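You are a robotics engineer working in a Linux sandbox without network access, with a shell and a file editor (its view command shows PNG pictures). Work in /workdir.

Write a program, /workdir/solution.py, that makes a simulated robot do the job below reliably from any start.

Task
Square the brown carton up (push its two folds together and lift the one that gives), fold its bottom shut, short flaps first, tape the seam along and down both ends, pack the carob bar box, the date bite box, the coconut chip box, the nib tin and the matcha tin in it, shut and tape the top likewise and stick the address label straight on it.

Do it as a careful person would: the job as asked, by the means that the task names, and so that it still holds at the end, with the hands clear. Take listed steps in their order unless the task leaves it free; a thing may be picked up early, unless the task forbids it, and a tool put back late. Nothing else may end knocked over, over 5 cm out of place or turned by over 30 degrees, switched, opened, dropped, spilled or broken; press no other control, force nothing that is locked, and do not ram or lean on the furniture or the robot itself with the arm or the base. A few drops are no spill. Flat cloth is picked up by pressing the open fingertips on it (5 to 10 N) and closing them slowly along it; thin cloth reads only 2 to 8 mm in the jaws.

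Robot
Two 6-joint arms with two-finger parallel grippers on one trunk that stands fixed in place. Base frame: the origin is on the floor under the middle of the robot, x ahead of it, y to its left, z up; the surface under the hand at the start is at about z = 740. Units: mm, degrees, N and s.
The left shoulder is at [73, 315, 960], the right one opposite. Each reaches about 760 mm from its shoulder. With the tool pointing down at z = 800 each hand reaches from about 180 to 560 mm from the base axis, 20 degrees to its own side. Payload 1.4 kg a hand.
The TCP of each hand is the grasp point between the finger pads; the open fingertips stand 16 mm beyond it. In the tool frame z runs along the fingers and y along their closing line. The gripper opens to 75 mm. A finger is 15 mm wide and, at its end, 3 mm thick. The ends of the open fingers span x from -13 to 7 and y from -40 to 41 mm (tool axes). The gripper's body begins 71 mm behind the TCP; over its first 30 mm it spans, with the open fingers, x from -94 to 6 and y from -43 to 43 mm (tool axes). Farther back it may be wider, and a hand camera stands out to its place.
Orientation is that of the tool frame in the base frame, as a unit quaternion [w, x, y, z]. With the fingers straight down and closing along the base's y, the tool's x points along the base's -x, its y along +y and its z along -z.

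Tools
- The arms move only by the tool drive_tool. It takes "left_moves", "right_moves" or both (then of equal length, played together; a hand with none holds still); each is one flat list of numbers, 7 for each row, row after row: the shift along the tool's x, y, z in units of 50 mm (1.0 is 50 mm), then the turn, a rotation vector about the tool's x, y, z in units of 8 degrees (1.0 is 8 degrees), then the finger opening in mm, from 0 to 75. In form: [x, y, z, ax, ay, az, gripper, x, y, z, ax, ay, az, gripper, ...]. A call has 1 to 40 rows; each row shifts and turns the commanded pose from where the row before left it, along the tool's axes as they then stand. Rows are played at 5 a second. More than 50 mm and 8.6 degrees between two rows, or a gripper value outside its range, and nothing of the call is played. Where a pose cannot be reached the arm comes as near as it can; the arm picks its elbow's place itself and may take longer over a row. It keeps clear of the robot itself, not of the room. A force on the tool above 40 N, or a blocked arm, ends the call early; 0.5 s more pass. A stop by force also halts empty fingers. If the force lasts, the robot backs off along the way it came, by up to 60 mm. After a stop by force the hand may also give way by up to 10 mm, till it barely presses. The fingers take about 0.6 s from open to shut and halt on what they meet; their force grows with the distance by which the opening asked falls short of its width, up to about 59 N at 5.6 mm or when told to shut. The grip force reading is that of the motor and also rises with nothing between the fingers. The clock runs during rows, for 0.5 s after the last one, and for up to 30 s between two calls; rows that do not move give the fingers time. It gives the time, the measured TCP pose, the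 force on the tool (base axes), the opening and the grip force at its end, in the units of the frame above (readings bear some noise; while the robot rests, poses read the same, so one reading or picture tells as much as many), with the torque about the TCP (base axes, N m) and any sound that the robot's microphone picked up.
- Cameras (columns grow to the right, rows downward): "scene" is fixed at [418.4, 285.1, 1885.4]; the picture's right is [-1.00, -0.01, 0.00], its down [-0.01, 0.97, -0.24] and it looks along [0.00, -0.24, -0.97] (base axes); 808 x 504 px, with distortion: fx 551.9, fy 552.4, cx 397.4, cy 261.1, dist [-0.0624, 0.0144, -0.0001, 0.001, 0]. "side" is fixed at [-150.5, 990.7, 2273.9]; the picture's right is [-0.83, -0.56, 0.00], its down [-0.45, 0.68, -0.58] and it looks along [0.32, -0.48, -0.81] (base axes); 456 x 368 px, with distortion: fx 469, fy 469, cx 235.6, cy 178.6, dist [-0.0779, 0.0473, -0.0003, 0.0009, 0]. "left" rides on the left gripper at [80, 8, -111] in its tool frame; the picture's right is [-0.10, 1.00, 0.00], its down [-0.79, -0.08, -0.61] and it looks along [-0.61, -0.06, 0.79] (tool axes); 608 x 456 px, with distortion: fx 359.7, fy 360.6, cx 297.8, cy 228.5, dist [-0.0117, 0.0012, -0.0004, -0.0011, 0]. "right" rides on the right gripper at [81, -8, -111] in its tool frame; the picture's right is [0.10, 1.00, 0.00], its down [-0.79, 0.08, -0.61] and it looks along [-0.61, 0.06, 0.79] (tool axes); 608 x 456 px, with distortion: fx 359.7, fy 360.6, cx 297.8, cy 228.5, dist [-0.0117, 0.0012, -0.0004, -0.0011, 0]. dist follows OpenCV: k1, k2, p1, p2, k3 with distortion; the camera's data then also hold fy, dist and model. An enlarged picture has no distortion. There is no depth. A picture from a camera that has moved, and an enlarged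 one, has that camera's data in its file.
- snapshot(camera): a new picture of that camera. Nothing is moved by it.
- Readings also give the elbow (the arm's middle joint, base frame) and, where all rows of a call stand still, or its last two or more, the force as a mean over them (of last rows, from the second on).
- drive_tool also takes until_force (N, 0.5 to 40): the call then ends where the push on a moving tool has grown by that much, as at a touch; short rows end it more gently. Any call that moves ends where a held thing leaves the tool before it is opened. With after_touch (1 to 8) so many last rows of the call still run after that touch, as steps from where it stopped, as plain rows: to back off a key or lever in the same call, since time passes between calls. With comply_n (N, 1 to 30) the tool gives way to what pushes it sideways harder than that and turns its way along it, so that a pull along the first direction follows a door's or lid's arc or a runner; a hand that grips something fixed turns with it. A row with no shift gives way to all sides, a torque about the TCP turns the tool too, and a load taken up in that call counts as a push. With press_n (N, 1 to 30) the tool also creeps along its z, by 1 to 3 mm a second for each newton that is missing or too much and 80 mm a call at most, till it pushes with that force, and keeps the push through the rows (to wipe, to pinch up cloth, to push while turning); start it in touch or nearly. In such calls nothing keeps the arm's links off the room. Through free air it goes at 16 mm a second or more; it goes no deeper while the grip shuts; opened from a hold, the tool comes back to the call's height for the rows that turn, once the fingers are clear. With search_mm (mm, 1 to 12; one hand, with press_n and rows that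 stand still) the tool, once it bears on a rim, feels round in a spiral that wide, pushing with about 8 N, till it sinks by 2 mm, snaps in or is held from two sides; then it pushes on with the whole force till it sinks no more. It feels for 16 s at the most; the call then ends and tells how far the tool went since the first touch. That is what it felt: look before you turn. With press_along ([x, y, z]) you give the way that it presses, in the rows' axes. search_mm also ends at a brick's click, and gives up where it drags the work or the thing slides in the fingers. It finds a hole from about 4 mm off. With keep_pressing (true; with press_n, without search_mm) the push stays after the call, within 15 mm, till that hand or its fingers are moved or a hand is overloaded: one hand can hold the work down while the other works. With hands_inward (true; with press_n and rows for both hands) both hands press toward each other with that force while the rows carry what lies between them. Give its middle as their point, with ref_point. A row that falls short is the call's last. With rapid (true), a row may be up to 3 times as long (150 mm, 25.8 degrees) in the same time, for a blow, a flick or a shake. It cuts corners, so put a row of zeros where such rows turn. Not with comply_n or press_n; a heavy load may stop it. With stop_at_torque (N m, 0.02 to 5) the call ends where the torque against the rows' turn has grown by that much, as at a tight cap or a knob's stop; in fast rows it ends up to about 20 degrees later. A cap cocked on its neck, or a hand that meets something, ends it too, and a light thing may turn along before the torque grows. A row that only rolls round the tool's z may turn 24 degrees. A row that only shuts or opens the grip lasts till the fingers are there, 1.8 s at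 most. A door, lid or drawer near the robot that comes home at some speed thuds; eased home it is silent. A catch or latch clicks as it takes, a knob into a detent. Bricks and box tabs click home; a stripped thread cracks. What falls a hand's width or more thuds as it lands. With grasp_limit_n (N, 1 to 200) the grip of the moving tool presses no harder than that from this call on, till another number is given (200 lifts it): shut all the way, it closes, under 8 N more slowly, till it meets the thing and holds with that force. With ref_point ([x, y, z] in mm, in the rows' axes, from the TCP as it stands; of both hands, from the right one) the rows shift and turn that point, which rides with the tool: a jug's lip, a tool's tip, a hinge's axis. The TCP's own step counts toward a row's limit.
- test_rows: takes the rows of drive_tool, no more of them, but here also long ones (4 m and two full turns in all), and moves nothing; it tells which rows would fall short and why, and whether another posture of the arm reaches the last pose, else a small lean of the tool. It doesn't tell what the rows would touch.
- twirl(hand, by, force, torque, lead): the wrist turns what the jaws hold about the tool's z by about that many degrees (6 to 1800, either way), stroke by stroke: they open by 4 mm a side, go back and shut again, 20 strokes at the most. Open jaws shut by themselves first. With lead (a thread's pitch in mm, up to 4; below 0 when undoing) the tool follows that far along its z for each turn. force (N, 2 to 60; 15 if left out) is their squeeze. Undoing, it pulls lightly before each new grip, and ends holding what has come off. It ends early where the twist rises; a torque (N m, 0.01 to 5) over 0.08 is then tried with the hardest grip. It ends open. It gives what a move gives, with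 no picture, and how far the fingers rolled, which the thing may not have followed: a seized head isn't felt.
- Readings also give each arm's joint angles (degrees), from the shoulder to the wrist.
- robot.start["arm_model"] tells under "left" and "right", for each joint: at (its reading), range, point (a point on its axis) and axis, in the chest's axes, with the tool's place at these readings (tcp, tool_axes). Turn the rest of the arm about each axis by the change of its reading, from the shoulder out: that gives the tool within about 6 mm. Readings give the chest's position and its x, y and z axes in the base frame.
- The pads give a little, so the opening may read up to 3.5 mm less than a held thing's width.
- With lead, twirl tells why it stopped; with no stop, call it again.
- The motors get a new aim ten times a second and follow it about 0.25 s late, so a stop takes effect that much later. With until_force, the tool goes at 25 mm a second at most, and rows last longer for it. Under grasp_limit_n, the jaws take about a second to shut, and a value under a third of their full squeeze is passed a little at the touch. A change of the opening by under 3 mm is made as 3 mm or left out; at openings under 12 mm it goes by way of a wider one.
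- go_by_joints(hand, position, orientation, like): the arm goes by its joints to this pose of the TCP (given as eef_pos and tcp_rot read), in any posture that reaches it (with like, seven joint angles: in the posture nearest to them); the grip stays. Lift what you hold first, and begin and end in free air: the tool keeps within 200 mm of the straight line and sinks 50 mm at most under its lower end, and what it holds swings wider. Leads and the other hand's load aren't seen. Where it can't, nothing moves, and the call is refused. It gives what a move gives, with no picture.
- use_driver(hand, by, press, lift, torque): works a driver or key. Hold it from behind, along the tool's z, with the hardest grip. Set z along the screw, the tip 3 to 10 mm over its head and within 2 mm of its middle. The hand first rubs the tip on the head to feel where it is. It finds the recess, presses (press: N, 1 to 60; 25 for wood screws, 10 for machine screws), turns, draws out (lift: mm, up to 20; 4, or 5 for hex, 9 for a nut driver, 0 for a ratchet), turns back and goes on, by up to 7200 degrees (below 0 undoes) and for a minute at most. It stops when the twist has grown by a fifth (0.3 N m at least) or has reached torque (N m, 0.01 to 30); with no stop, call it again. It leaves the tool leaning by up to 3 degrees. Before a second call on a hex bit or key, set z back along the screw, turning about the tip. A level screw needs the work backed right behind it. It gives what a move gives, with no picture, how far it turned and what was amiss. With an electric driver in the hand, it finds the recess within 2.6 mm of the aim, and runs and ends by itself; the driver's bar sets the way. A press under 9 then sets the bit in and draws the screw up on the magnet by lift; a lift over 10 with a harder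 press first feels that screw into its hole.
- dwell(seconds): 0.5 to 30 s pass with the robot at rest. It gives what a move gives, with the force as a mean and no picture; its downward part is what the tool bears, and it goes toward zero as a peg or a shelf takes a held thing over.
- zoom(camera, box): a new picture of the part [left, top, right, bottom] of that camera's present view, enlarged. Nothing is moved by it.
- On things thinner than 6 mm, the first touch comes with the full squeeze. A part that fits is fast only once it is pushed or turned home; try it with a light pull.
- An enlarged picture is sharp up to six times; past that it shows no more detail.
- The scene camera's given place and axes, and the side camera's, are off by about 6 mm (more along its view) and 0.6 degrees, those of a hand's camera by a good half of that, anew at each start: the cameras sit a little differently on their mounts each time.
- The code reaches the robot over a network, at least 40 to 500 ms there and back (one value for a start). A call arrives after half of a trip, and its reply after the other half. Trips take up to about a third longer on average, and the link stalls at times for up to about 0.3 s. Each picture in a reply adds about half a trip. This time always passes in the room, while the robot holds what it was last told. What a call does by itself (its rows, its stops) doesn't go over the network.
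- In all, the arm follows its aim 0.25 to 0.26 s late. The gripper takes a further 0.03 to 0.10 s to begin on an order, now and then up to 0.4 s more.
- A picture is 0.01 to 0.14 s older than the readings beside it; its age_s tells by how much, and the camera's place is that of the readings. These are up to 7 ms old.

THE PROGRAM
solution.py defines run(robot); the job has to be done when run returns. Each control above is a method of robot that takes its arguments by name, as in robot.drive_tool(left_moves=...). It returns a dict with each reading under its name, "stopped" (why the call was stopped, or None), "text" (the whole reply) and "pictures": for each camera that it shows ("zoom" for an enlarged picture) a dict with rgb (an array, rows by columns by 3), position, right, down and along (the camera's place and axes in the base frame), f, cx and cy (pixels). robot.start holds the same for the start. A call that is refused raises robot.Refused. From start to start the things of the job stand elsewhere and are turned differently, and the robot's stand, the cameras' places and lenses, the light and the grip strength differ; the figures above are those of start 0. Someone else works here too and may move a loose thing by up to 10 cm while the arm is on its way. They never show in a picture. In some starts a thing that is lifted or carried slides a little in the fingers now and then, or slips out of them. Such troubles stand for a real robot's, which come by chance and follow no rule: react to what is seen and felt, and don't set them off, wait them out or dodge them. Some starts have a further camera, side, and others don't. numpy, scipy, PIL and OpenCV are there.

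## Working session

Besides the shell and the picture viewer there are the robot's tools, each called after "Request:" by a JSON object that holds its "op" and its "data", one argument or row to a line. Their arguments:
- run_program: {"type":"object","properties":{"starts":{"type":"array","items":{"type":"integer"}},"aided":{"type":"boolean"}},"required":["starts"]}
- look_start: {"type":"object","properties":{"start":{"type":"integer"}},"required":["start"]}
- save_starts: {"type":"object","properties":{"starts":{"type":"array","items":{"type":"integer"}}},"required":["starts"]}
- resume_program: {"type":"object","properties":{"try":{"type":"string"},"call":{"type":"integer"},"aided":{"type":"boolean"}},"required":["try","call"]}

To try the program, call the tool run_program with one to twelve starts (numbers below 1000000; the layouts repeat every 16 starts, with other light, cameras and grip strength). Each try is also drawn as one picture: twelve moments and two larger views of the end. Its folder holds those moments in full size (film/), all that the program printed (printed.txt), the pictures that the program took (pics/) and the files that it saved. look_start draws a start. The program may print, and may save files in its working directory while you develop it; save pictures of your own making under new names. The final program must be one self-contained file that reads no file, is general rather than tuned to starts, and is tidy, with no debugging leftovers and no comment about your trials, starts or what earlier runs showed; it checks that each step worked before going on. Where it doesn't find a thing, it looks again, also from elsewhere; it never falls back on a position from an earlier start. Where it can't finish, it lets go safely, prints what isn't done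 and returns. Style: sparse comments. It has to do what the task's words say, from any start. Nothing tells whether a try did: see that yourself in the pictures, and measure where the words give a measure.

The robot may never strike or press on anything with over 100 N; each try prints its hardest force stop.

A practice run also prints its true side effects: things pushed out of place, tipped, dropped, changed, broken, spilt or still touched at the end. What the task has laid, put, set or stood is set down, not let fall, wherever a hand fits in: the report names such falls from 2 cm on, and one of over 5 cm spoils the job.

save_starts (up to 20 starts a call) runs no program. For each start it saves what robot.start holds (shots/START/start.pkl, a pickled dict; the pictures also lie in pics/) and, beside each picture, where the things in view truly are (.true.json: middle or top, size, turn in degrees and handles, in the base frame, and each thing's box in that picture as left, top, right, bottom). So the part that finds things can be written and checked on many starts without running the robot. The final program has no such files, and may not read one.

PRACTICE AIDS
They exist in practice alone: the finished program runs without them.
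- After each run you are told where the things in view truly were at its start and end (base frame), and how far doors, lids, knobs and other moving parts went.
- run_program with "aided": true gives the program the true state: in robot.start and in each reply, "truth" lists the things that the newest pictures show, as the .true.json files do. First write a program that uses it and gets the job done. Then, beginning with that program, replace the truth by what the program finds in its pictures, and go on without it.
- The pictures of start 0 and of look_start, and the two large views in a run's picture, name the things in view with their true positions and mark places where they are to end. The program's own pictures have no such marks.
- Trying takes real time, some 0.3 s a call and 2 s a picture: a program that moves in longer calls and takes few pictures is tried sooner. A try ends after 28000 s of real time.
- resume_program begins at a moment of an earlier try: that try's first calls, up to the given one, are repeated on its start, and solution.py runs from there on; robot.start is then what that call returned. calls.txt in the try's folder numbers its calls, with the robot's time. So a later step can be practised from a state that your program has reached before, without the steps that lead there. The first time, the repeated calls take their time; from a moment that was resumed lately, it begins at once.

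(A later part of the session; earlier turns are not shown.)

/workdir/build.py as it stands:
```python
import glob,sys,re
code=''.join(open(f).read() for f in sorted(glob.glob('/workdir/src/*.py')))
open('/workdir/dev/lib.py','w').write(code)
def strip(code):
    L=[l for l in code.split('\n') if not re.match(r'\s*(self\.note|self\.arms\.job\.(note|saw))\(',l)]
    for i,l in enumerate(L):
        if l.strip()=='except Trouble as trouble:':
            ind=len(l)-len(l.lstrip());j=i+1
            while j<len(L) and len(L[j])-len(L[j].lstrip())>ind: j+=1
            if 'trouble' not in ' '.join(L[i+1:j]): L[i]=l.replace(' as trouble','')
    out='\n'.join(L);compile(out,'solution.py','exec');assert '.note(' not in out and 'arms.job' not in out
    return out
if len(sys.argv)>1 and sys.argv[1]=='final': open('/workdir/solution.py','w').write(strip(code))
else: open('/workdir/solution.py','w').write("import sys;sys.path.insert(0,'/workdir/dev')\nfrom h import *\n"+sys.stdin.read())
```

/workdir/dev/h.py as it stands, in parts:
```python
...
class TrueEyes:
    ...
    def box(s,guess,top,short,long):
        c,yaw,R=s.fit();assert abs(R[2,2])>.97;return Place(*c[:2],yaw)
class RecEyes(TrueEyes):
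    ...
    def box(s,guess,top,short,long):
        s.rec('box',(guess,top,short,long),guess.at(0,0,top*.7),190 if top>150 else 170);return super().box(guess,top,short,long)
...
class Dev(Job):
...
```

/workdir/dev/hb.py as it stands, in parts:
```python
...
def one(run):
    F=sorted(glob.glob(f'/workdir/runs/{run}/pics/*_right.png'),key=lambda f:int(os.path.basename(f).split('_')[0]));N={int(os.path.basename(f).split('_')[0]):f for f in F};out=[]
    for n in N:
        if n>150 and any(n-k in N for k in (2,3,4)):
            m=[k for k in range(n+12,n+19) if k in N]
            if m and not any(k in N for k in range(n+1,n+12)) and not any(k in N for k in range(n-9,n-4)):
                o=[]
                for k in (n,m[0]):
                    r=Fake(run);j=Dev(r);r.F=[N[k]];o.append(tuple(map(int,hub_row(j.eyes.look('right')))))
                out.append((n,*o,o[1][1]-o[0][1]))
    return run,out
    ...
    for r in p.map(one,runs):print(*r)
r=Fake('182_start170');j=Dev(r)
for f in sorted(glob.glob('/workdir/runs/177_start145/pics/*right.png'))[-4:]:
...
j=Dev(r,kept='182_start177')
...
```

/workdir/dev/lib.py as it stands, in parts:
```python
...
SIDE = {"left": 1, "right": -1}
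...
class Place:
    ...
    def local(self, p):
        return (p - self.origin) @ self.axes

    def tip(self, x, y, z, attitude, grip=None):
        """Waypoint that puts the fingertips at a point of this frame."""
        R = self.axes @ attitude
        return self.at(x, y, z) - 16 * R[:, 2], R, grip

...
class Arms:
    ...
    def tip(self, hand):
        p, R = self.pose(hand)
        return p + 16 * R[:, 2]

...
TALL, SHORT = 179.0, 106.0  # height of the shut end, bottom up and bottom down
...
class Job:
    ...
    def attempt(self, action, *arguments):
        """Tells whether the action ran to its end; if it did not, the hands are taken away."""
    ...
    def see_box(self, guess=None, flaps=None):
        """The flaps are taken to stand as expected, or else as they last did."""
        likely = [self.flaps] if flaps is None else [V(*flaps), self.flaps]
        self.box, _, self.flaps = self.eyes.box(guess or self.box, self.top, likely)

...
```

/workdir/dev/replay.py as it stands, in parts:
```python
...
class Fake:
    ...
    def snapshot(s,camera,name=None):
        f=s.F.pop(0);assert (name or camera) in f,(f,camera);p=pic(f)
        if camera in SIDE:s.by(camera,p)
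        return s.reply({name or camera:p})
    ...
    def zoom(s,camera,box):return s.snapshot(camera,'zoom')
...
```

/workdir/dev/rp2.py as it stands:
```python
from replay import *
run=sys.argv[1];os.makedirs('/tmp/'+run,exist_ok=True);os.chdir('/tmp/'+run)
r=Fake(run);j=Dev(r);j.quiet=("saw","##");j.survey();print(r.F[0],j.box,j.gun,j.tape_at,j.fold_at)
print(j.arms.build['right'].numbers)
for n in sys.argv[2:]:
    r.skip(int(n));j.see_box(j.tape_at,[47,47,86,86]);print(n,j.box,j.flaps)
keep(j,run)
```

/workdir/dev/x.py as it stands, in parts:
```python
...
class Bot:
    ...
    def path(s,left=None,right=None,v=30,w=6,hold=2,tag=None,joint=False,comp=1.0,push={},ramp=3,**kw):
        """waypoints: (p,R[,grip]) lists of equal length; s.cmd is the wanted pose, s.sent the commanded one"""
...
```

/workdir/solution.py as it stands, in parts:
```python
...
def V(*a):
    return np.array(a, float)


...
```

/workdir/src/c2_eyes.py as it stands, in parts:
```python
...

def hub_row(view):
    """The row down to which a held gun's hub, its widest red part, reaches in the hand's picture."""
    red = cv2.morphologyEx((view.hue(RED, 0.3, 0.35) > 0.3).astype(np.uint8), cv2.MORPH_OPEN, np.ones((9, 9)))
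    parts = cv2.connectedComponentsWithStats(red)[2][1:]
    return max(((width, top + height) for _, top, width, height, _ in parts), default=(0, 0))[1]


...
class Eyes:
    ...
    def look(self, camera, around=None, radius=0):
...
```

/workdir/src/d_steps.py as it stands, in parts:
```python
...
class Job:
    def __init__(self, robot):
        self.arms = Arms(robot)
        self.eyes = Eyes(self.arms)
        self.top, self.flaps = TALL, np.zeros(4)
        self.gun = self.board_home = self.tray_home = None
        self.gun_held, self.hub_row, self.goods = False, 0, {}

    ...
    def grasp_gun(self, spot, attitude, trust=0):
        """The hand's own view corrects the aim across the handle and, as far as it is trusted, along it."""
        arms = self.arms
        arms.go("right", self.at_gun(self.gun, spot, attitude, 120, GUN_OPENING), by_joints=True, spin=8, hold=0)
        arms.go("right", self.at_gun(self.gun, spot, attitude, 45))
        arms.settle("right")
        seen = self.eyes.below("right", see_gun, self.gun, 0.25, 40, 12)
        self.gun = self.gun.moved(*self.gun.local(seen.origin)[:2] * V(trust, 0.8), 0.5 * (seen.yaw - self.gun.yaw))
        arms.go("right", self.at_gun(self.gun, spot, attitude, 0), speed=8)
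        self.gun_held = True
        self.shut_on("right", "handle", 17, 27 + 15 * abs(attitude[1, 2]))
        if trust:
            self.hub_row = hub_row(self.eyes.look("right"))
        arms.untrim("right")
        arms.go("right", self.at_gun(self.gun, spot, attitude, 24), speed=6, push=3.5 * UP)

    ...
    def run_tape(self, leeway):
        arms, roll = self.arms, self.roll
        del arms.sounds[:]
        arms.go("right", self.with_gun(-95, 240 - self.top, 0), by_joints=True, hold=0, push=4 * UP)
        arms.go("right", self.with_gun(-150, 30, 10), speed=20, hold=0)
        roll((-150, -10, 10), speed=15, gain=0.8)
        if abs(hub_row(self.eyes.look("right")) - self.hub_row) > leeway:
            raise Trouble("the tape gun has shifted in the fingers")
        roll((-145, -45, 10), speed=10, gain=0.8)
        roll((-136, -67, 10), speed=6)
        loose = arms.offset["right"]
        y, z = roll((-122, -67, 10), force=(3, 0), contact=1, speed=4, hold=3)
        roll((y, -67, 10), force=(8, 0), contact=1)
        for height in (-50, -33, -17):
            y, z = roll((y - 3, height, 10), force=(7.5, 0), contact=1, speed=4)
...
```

View /tmp/e.png

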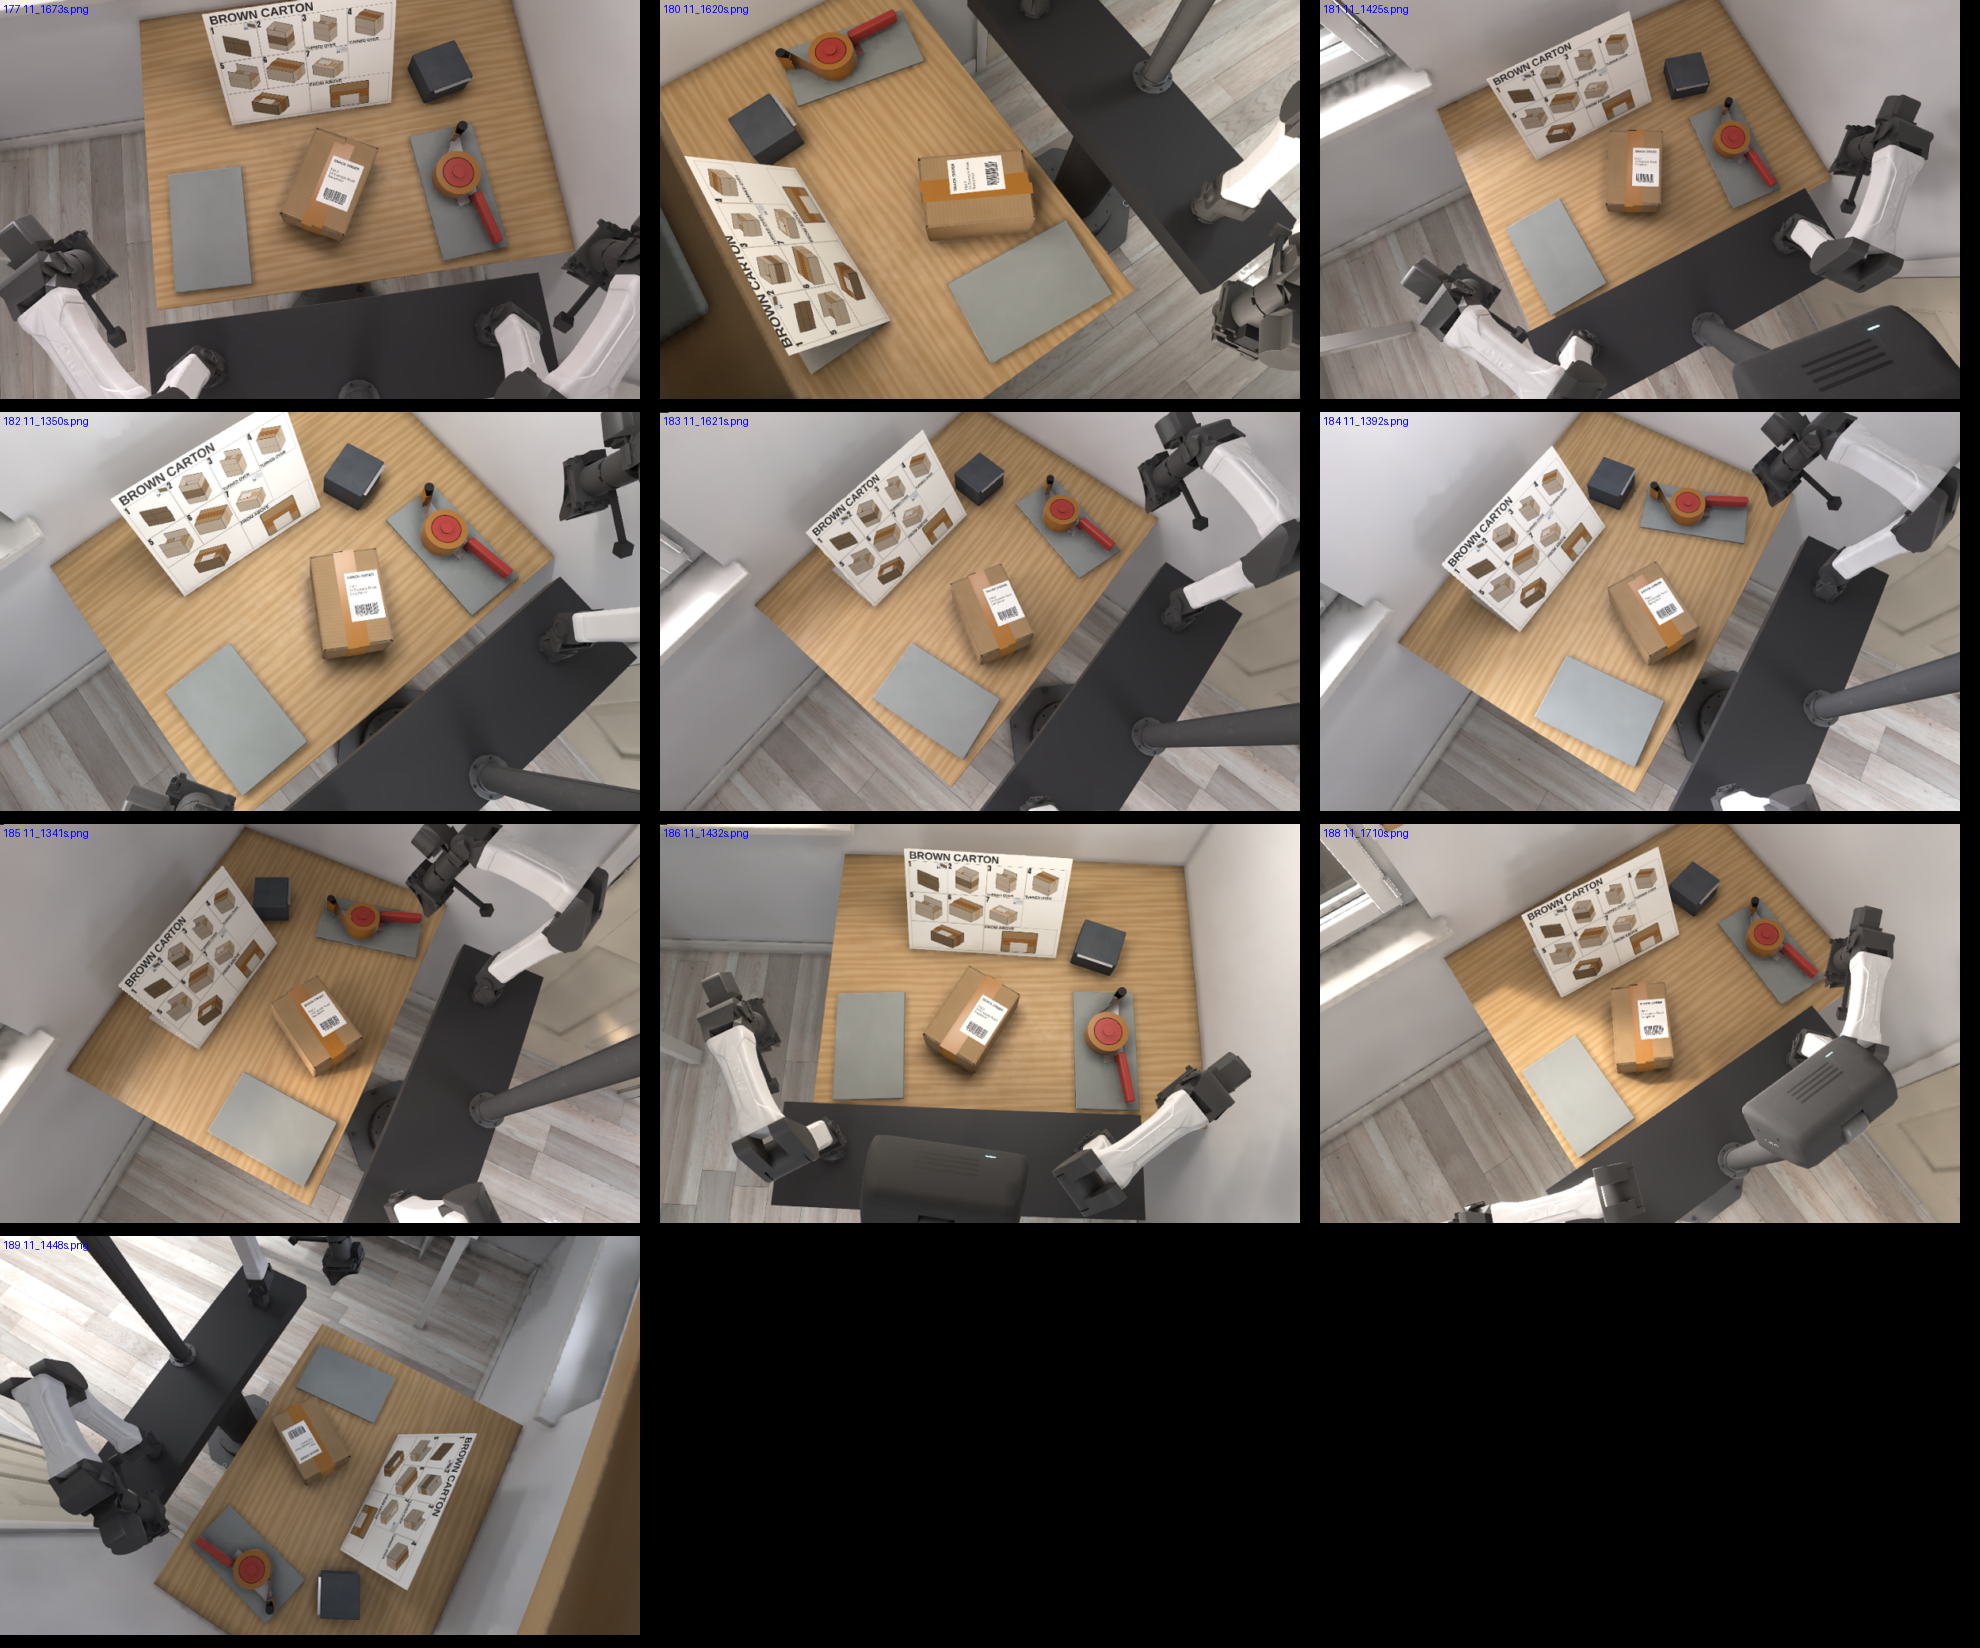

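View /tmp/a.png

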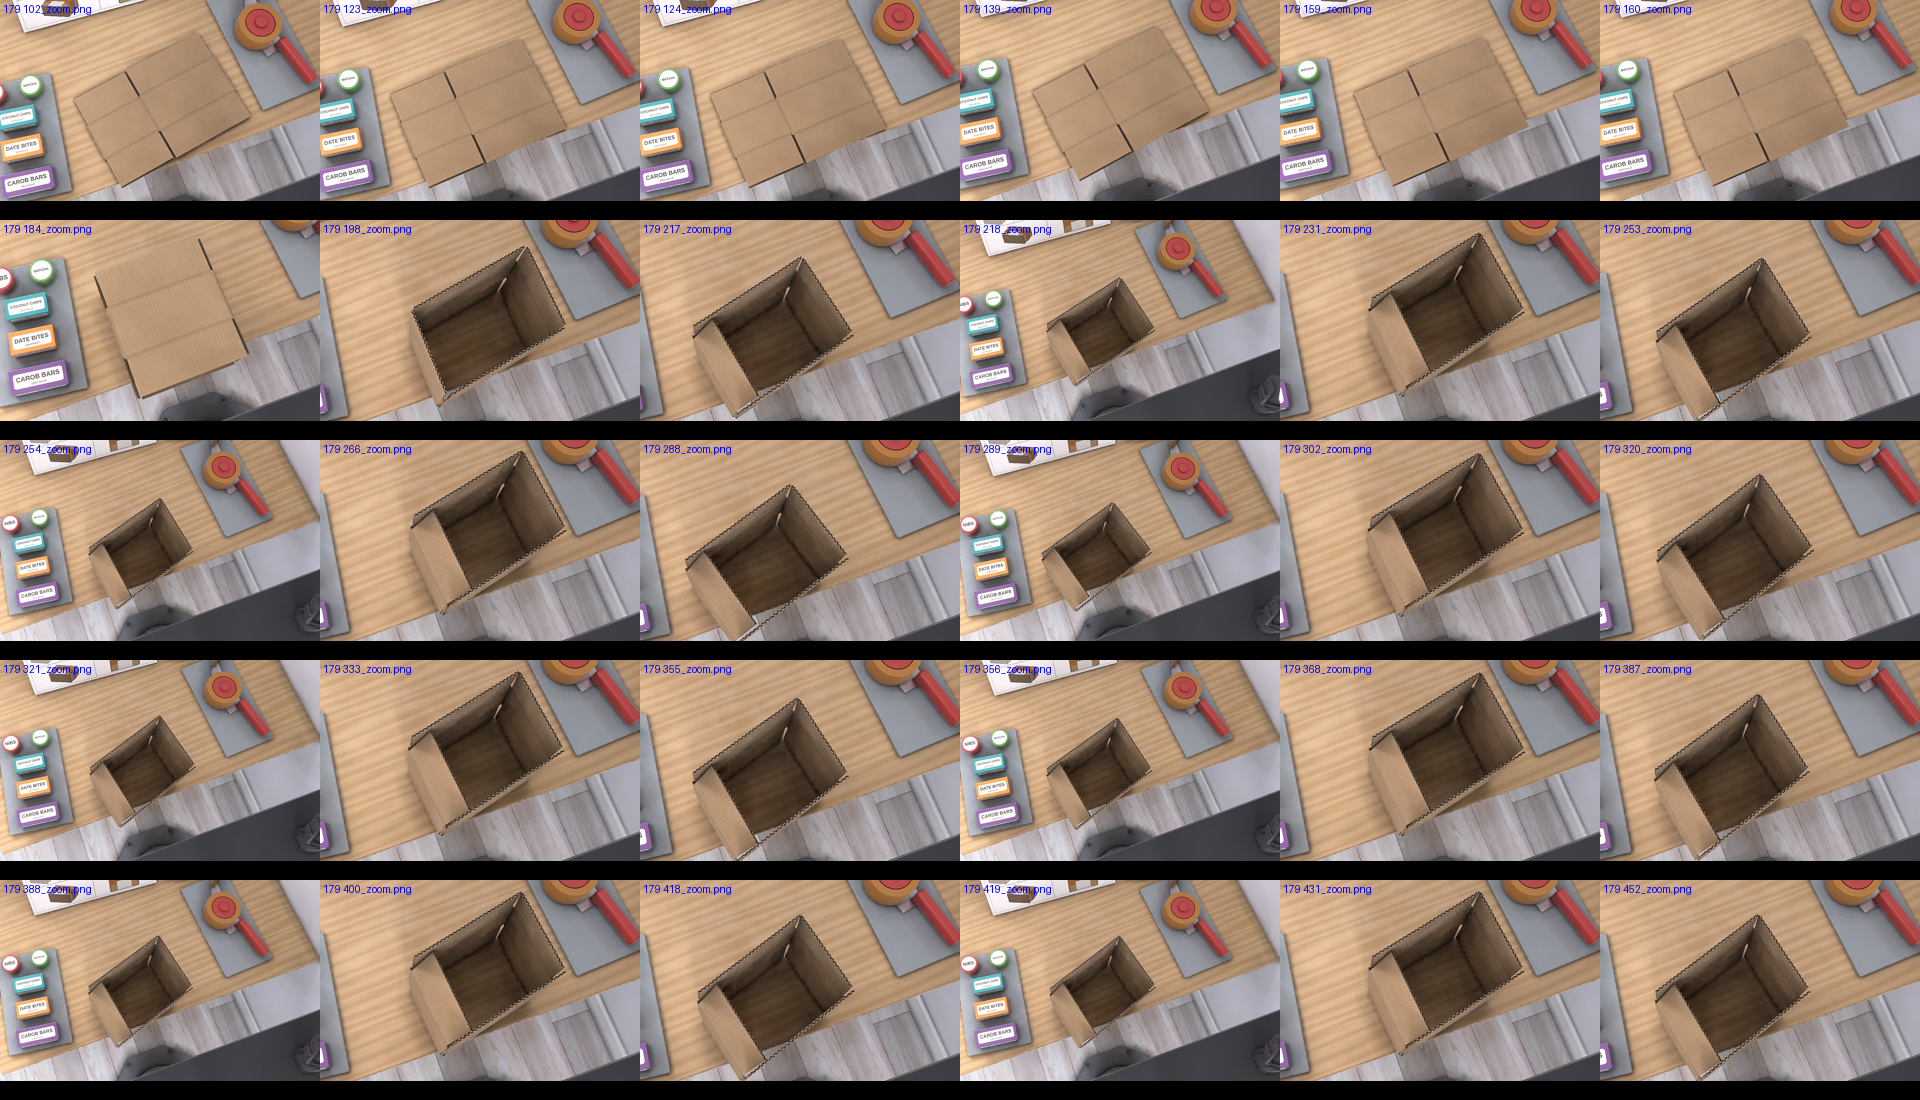

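View /tmp/b.png

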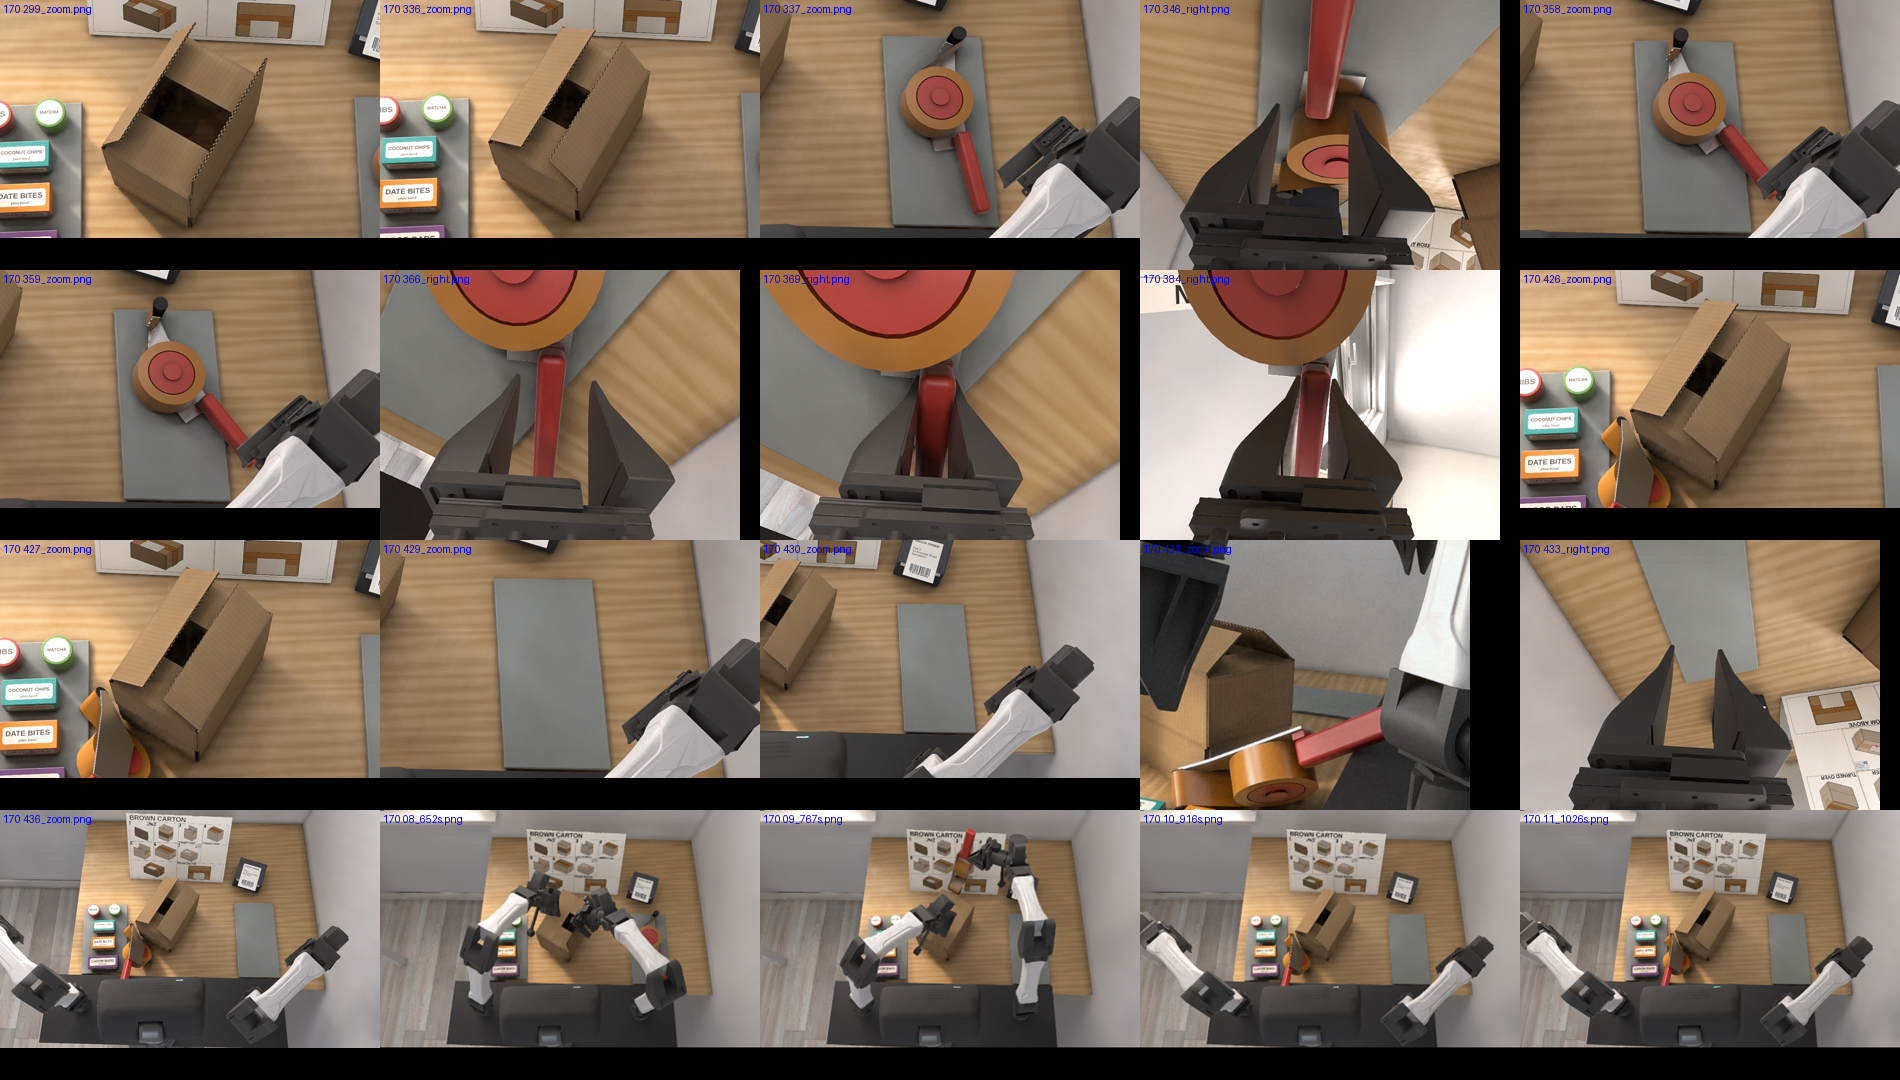

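```bash
cd /workdir; python - <<'E'
import sys,re;sys.path.insert(0,'dev'); from ed import Ed
with Ed('src/c2_eyes.py') as e:
    e.rep('''def hub_row(view):
    """The row down to which a held gun's hub, its widest red part, reaches in the hand's picture."""''','''def see_hub(view):
    """Half the width and the lowest row, in the hand's picture, of a held gun's hub, which is its widest red part."""''')
    e.rep('return max(((width, top + height) for _, top, width, height, _ in parts), default=(0, 0))[1]','return V(*max(((width / 2, top + height) for _, top, width, height, _ in parts), default=(0, 0)))')
with Ed('src/d_steps.py') as e:
    e.rep('self.gun_held, self.hub_row, self.goods = False, 0, {}','self.gun_held, self.hub, self.goods = False, None, {}')
    e.rep('self.hub_row = hub_row(','self.hub = see_hub(')
    e.rep('abs(hub_row(self.eyes.look("right")) - self.hub_row) > leeway','np.abs(see_hub(self.eyes.look("right")) - self.hub).max() > leeway')
E
python build.py </dev/null >/dev/null; python build.py final; cp solution.py final_184.py; cd dev; python - <<'E'
s=open('hb.py').read();s=s[:s.index("r=Fake('182_start170')")]
s=s.replace("hub_row(j.eyes","see_hub(j.eyes").replace("18[12]_","18[123]_").replace("(n,*o,o[1][1]-o[0][1])","(n,o[1][0]-o[0][0],o[1][1]-o[0][1])");open('hb.py','w').write(s)
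E
OMP_NUM_THREADS=1 timeout 60 python hb.py 2>&1 | tail -40; sleep 20; tail -8 /tmp/179.txt; grep -n "^def fit_build" -A32 ../src/c2_eyes.py; grep -n "def calibrate" -A14 ../src/d_steps.py
```

```text
181_start156 [(286, -13, -26), (649, 2, 1)]
181_start157 [(266, 4, 1), (637, 2, 1)]
181_start158 [(505, 1, 1), (848, 1, 0)]
181_start159 [(362, 3, 3), (664, 3, 2)]
181_start160 [(264, -12, -14), (321, 3, 1), (627, 2, 4)]
181_start161 [(302, 2, 2), (611, 2, 3)]
181_start162 [(266, 2, 3), (573, 3, 3)]
181_start163 [(295, 1, 1), (600, 1, 2)]
181_start164 [(272, 3, 3), (317, 3, 3), (617, 3, 3)]
181_start165 []
181_start166 [(328, 2, 1), (384, 2, 1), (440, 1, 1), (742, 1, 1)]
181_start167 [(279, 1, 2), (583, 2, 2)]
182_start165 [(296, 1, 0), (603, 0, 0)]
182_start168 [(266, 1, 0), (573, 1, 0)]
182_start169 [(261, 4, 0), (578, 3, 1), (622, 2, 0), (665, 4, -1)]
182_start170 [(322, 4, 1), (378, -15, -27)]
182_start171 [(589, -16, -30), (914, 2, 0)]
182_start172 [(285, 0, 1), (603, 0, 2)]
182_start173 [(263, 3, 0), (572, 2, 1)]
182_start174 [(614, 3, 1), (928, 2, 1)]
182_start175 [(350, 7, 3), (656, 7, 2)]
182_start176 [(267, 1, 1), (573, 1, 1)]
182_start177 [(303, 3, 1), (348, 2, 1), (440, 2, 1), (536, 1, 1)]
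182_start178 [(268, 1, 1), (575, 1, 3)]
183_start170 [(369, -27, 3)]
183_start177 [(302, -49, -36), (349, 2, 1), (652, -10, -10)]
183_start179 []
183_start180 [(286, 3, 2), (596, 2, 1)]
183_start181 [(291, 2, 1), (596, 3, 0)]
183_start182 [(275, -4, -5), (593, 3, 3)]
183_start183 [(290, 2, 1), (597, 3, 2)]
183_start184 [(264, 4, 0), (571, 4, 0)]
183_start185 [(249, 2, 1), (569, 2, 2)]
183_start186 [(263, -8, -11), (309, 2, 4), (643, -3, -5)]
183_start188 [(308, -5, -6), (659, 0, 2)]
183_start189 [(263, 0, 1), (569, 0, 0)]
258:def fit_build(hand, sightings):
259-    """The arm's build that explains the sightings (joints, view, points, pixels, normals); drops those that stay far off."""
260-    def errors(numbers):
261-        build = Build(hand, numbers)
262-        for q, view, points, pixels, normals in sightings:
263-            view.position, view.axes = build.camera(q, *view.given)
264-            yield np.sum((view.project(points) - pixels) * normals, 1)
265-
266-    while len(sightings) >= 4:
267-        fit = least_squares(lambda x: np.concatenate([*errors(x), 3 * x / Build.SPREAD]), np.zeros(18), loss="soft_l1",
268-                            f_scale=1.5, x_scale=Build.SPREAD, max_nfev=30)
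269-        misfit = [np.linalg.norm(error) / np.linalg.norm(sighting[4]) for error, sighting in zip(errors(fit.x), sightings)]
270-        if max(misfit) < 2.5:
271-            return Build(hand, fit.x)
272-        del sightings[np.argmax(misfit)]
273-    return Build(hand)
274-
275-
276-def vantages(hand, target, count):
277-    """Postures, as different as can be, in which the hand's camera looks at the target."""
278-    rng, found = np.random.default_rng(0), []
279-    for yaw, pitch, lean, roll, distance in rng.uniform((-135, -15, -30, -60, 240), (135, 40, 30, 60, 340), (1500, 5)):
280-        R = rz(yaw) @ ry(-pitch) @ rx(lean) @ DOWN @ rz(roll)
281-        p = target - R @ (V(80, 8 * SIDE[hand], -111) + distance * V(-0.39, 0, 0.92))
282-        q, room = ik(hand, p, R)
283-        if room > 12 and 865 < p[2] < 970 and 230 < p[0] < 510 and -130 < p[1] * SIDE[hand] < 330 and links(hand, q)[3][2] > 950:
284-            found.append((p, R, q * V(2, 1, 1, 1, 1, 0.6)))
285-    chosen = found[:1]
286-    while len(chosen) < min(count, len(found)):
287-        chosen.append(max(found, key=lambda a: min(np.linalg.norm(a[2] - b[2]) for b in chosen)))
288-    return [(p, R, 75) for p, R, q in sorted(chosen, key=lambda a: a[2][5])]
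289-
290-
108:    def calibrate(self):
109-        for _ in range(3):
110-            learnt = all(self.eyes.calibrate(h, self.box) for h in SIDE)
111-            self.box, before = self.eyes.flat(self.box), self.box
112-            if learnt and self.box.near(before, 3, 1):
113-                self.room = Room(self.eyes.look("scene"), self.box)
114-                return
115-        raise Trouble("the hands' cameras did not see the carton well")
116-
117-    def see_goods(self, near):
118-        """Also gives the place of the board under them."""
119-        for i, name in enumerate(GOODS):
120-            rough = self.eyes.good(name, near, 220 if i else 300)
121-            near = self.goods[name] = self.eyes.good(name, rough, 20)
122-        carob, _, coconut, *_ = (good.origin for good in self.goods.values())
```

View /workdir/runs/183_start179/film.png

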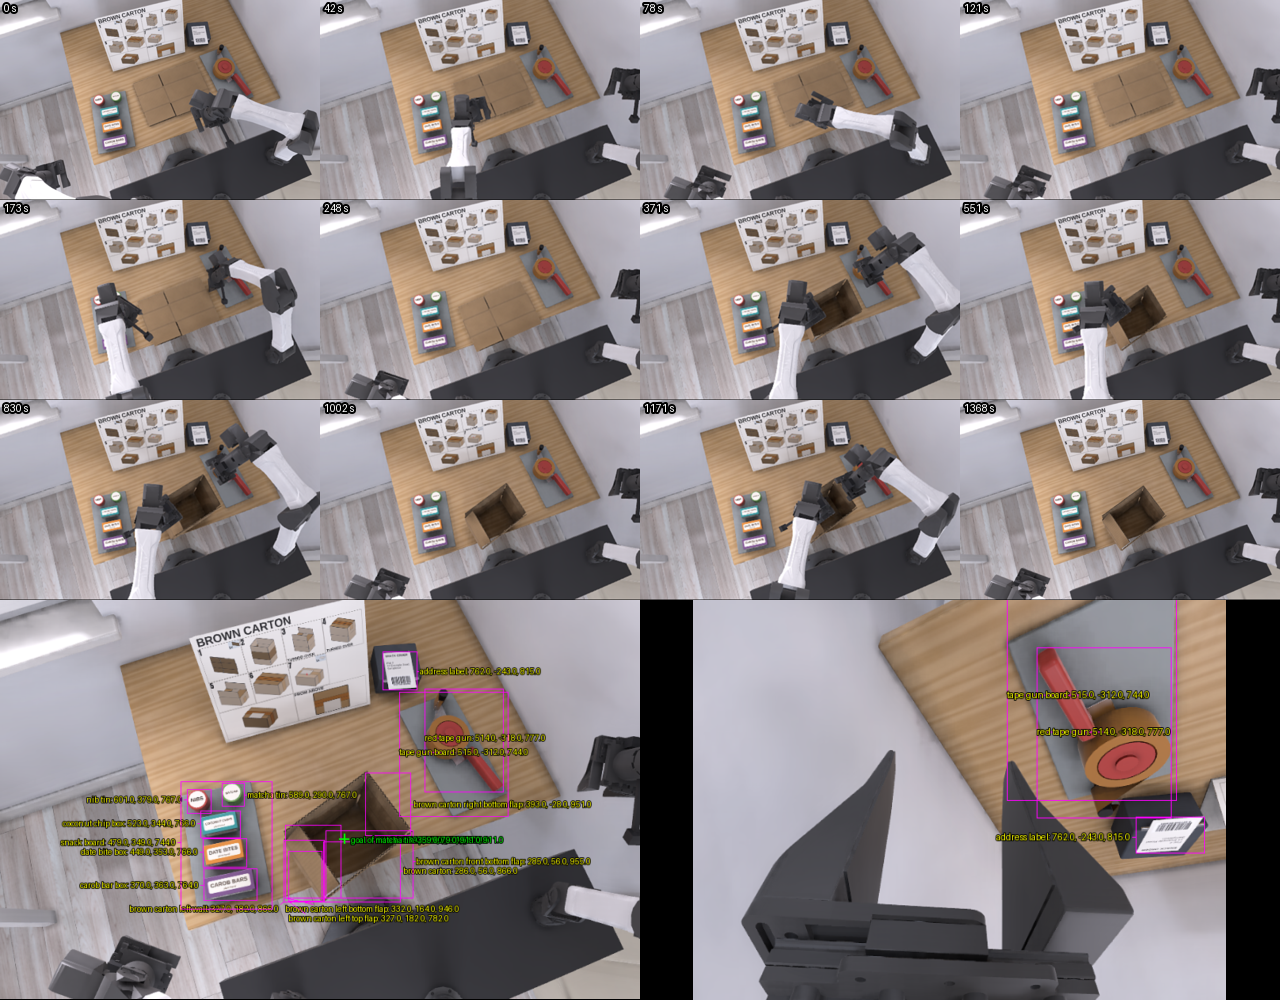

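```bash
cd /workdir; for i in $(seq 40); do [ -f rooms/183_start179.pkl ] && break; sleep 2; done; pkill -f "rp2.py 183_start170"; tail -9 /tmp/179.txt; sed -n 1,60p dev/h.py | cut -c1-200
python build.py <<'E'
def run(robot):
    j=Dev(robot,kept='183_start179')
    j.top=TALL;j.flaps=np.zeros(4);j.see_box(j.fold_at)
    print(j.box,j.fold_at,j.flaps)
    note=j.note;n=[0]
    def nt(*a):
        note(*a)
        if a[0]=='fold':
            n[0]+=1;print('   tips',*[j.box.local(j.arms.tip(h)).round() for h in SIDE])
            if n[0] in(1,3):
                robot.zoom(camera='scene',box=[250,150,560,400]);robot.snapshot(camera='right')
    j.note=nt
    j.attempt(j.fold_short);j.see_box(flaps=[0,0,55,55]);print(j.box,j.flaps)
E
```

```text
#39 build left 10 0,0,0,0,0,0,4,1,-2,0,-1,0,0,0,-1,0,0,1
#39 build left 9 0,0,0,0,0,-1,3,2,-2,0,-1,0,0,-1,-1,0,0,0
#62 build right 10 0,-1,0,1,0,0,7,6,-4,0,0,0,-2,2,2,0,0,0
#62 build right 10 0,-1,0,1,0,0,7,7,-3,0,0,0,-2,3,3,0,0,0
#69 places 496,-495,-7 388,-8,13 445,-20,60 211,480,1020 264,-418,1020
/workdir/runs/183_start179/pics/102_zoom.png 522,80,2 519,-309,12 445,-20,60 388,-8,13
[-0.2 -1.2 -0.1  1.5 -0.1  0.1  6.7  6.8 -2.7  0.2  0.1 -0.1 -2.1  2.6  2.5 -0.2 -0.   0. ]
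"""development harness: truth-backed eyes, notes, resume"""
import sys,pickle,glob
from lib import *
import lib
from PIL import Image
np.set_printoptions(precision=1,suppress=True,linewidth=200)
def I(v):
    if isinstance(v,dict): return '/'.join(I(x) for x in v.values())
    if isinstance(v,Place): return I([*v.origin[:2],v.yaw])
    if isinstance(v,str): return v
    return ','.join(str(int(round(x))) for x in np.atleast_1d(v))
Place.__repr__=lambda s:I(s)
sys.path.insert(0,'/workdir/dev')
from core import project,rays,on_plane
def true_flat(T):
    """precise flat pose from all listed parts"""
    M={'brown carton':(0,0),'front top flap':(89,0),'front bottom flap':(-89,0),'back wall':(0,-150),'back top flap':(89,-150),'back bottom flap':(-89,-150),
       'left wall':(0,35.2),'left top flap':(85,35.2),'left bottom flap':(-85,35.2),'right wall':(0,-185),'right top flap':(85,-185),'right bottom flap':(-85,-185)}
    assert sum(k in T for k in M)>1
    ks=[k for k in M if k in T];A=np.array([complex(*M[k]) for k in ks]);B=np.array([complex(*T[k]['centre'][:2]) for k in ks])
    r=np.sum((B-B.mean())*np.conj(A-A.mean()));r/=abs(r);o=B.mean()-r*A.mean()
    return Place(o.real,o.imag,deg(np.angle(r)))
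_sight=lib.sight_flat
def sight_rec(view,flat):
    r=_sight(view,flat);a=DevArms.one
    pickle.dump(dict(flat=flat,r=r,q={h:a.joints(h) for h in SIDE},rgb=cv2.imencode('.jpg',view.rgb,[1,95])[1],open=np.packbits(view.open>0),view={k:getattr(view,k) for k in('position','axes','focal',
lib.sight_flat=sight_rec
class DevArms(Arms):
    calls=0;job=None
    def __init__(s,robot): DevArms.one=s;super().__init__(robot);s.truth={};s.take(robot.start)
    def take(s,r):
        for t in r.get('truth') or []: s.truth[t['name'].replace('brown carton ','')]=dict(t,seen=s.calls)
    def call(s,control,**kw):
        s.calls+=1;r=super().call(control,**kw);s.take(r)
        if r.get('stopped'):s.job.note('STOP',r['stopped'][:160])
        for l in r['text'].split('\n'):
            if control=='drive_tool' and not l.startswith(('left_','right_','chest','time_s','left joints','right joints','truth','stop','heard')): s.job.note('##',l[:200])
        return r
    def move(s,left=None,right=None,**kw):
        for h,W in(('left',left),('right',right)):
            W=[(w[0],s.aim[h][1] if w[1] is None else w[1]) for w in W or [] if w[0] is not None]
            if W and margin(h,W)<2: w=min(W,key=lambda w:ik(h,*w)[1]);s.job.note('!! reach',h,I(margin(h,W)),I(w[0]),I(ik(h,*w)[0]))
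        s.job.save();super().move(left,right,**kw);s.job.save()
    def dwell(s,t): super().dwell(t);s.job.save()
class TrueEyes:
    def __init__(s,arms): s.arms=arms
    def snap(s,*cams):
        for c in cams or('scene','side'):
            if c in s.arms.robot.start.get('pictures',{c:0}) or c!='side' or s.arms.robot.start['time_s']>0:
                try:s.arms.call('snapshot',camera=c)
                except Trouble:pass
        return {k:t for k,t in s.arms.truth.items() if t['seen']>=s.arms.calls-1}
    def survey(s):
        s.snap();T=s.arms.truth;g=[V(*T[k]['centre']) for k in('carob bar box','coconut chip box')];b=g[0]+(g[1]-g[0])*110/155
        s.table_front=b[0]-175;s.free_span=(T['red tape gun']['centre'][1]+90,b[1]-80);s.note('span',s.free_span,s.table_front)
    def note(s,*a):s.arms.job.note(*a)
    def flat(s,guess=None):
        t=s.snap()['brown carton'];p=Place(*t['centre'][:2],wrap(t['yaw']+90));s.note('flat',p);return p
    def gun(s,guess=None):
        s.snap();t=s.arms.truth['red tape gun'];p=Place(*t['centre'][:2],t['yaw']);s.note('gun',p,t['tilt']);return p
```

Request:
{"op": "resume_program", "data": {
  "try": "183_start179",
  "call": 163,
  "aided": true
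}}

```text
start 179: the program ran to its end; ended at 432 s after 26 calls; force stops 2, the hardest at 40 N; side effects: none; picture: runs/184_start179/film.png
truly, at the start (base frame, mm): brown carton middle [519.0, 74.0, 742.0], turned -88.0 degrees; carob bar box middle [370.0, 363.0, 764.0], turned -97.0 degrees; brown carton inside top [474.0, 72.0, 818.0], turned -88.0 degrees; date bite box middle [449.0, 353.0, 766.0], turned -97.0 degrees; coconut chip box middle [523.0, 344.0, 766.0], turned -97.0 degrees; nib tin middle [601.0, 379.0, 767.0], turned -97.0 degrees; matcha tin middle [589.0, 290.0, 767.0], turned -97.0 degrees; address label middle [762.0, -243.0, 815.0], turned -104.0 degrees; brown carton back bottom flap middle [435.0, -79.0, 751.0], turned to 0.0 degrees (shut 90.0, open 0.0); brown carton right bottom flap middle [441.0, -114.0, 744.0], turned to -0.0 degrees (shut 90.0, open 0.0); brown carton front bottom flap middle [430.0, 71.0, 742.0], turned to 0.0 degrees (shut 90.0, open 0.0); brown carton left bottom flap middle [433.0, 106.0, 748.0], turned to 0.0 degrees (shut 90.0, open 0.0); brown carton back wall middle [524.0, -76.0, 751.0], turned to 178.0 degrees (shut 90.0, open 0.0); brown carton left wall middle [518.0, 109.0, 748.0], turned to 2.0 degrees (shut 90.0, open 0.0); snack board middle [479.0, 349.0, 744.0], turned -97.0 degrees; brown carton back top flap middle [613.0, -73.0, 751.0], turned to 0.0 degrees (shut 90.0, open 0.0)
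truly, at the end (base frame, mm): brown carton middle [287.0, 43.0, 866.0], turned -80.0 degrees; carob bar box middle [370.0, 363.0, 764.0], turned -97.0 degrees; brown carton inside top [362.0, 57.0, 911.0], turned -80.0 degrees; date bite box middle [449.0, 353.0, 766.0], turned -97.0 degrees; coconut chip box middle [523.0, 344.0, 766.0], turned -97.0 degrees; nib tin middle [601.0, 379.0, 767.0], turned -97.0 degrees; matcha tin middle [589.0, 290.0, 767.0], turned -97.0 degrees; address label middle [762.0, -243.0, 815.0], turned -104.0 degrees; brown carton left bottom flap middle [346.0, 142.0, 944.0], turned to 35.2 degrees (shut 90.0, open 0.0); brown carton left wall middle [343.0, 164.0, 866.0], turned to 87.6 degrees (shut 90.0, open 0.0); red tape gun middle [514.0, -318.0, 777.0], turned 13.0 degrees; tape gun board middle [515.0, -312.0, 744.0], turned -87.0 degrees; brown carton right bottom flap middle [383.0, -55.0, 951.0], turned to 1.8 degrees (shut 90.0, open 0.0); snack board middle [479.0, 349.0, 744.0], turned -97.0 degrees; brown carton left top flap middle [343.0, 163.0, 782.0], turned to 1.4 degrees (shut 90.0, open 0.0); brown carton right wall middle [383.0, -56.0, 866.0], turned to 87.6 degrees (shut 90.0, open 0.0)
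truly, parts that move: brown carton back bottom flap turns from 90 (shut) to 0 (open) degrees: 0 at the start, -33.9 to 20.1 on the way, 1.7 at the end; brown carton right bottom flap turns from 90 (shut) to 0 (open) degrees: -0 at the start, -0.4 to 14.7 on the way, 1.8 at the end; brown carton front bottom flap turns from 90 (shut) to 0 (open) degrees: 0 at the start, -2 to 0.3 on the way, -1.4 at the end; brown carton left bottom flap turns from 90 (shut) to 0 (open) degrees: 0 at the start, -0.5 to 68.8 on the way, 35.2 at the end; brown carton back wall turns from 90 (shut) to 0 (open) degrees: 178 at the start, 45 to 178 on the way, 92.4 at the end; brown carton left wall turns from 90 (shut) to 0 (open) degrees: 2 at the start, 2 to 135 on the way, 87.6 at the end; brown carton back top flap turns from 90 (shut) to 0 (open) degrees: 0 at the start, 0 to 1.2 on the way, 1.2 at the end; brown carton left top flap turns from 90 (shut) to 0 (open) degrees: 0 at the start, -0.1 to 1.7 on the way, 1.4 at the end
#3 saw carton scene 388,-20,10 -7 12,-7,-15,16 0.84 err 20,-19,1 true l82 - f0 l0 r0
388,-20,10 388,-8,13 [ 12.2  -7.4 -14.9  16.3]
#3 !! reach right -4 415,-166,1036 15,25,61,92,63,-85
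#8 fold 14 21/18 1,-1/1,0
   tips [ -3.  97. 232.] [  -1. -100.  230.]
#9 fold 32 35/28 1,0/1,0
   tips [ -3.  85. 223.] [  0. -90. 228.]
#10 fold 42 46/38 1,0/2,0
   tips [ -1.  80. 214.] [  2. -84. 221.]
#11 fold 52 56/47 1,2/2,1
   tips [ -1.  77. 206.] [  0. -80. 213.]
#12 fold 61 62/52 1,3/3,2
   tips [ -1.  74. 201.] [ -2. -79. 208.]
#13 fold 66 70/64 1,3/3,3
   tips [  2.  66. 197.] [ -2. -69. 201.]
#14 fold 78 87/83 1,2/1,1
   tips [  3.  55. 184.] [ -5. -53. 188.]
#15 fold 97 109/96 1,1/1,0
   tips [ -0.  58. 163.] [ -4. -57. 174.]
#16 fold 106 123/103 1,0/1,0
   tips [ -2.  63. 151.] [ -1. -60. 169.]
#16 !! reach right -3 409,-134,1039 20,26,59,91,63,-79
#21 MISSED carton scene 393,-14,13 -5 11,-8,-24,60 0.71 err 30,-68,3 true l88 b2 f-1 l35 r2
#22 saw carton scene 368,56,11 -3 3,-1,34,54 0.82 err 5,2,1 true l88 - - l35 r2
368,56,11 [ 3.2 -0.5 34.5 53.8]
```

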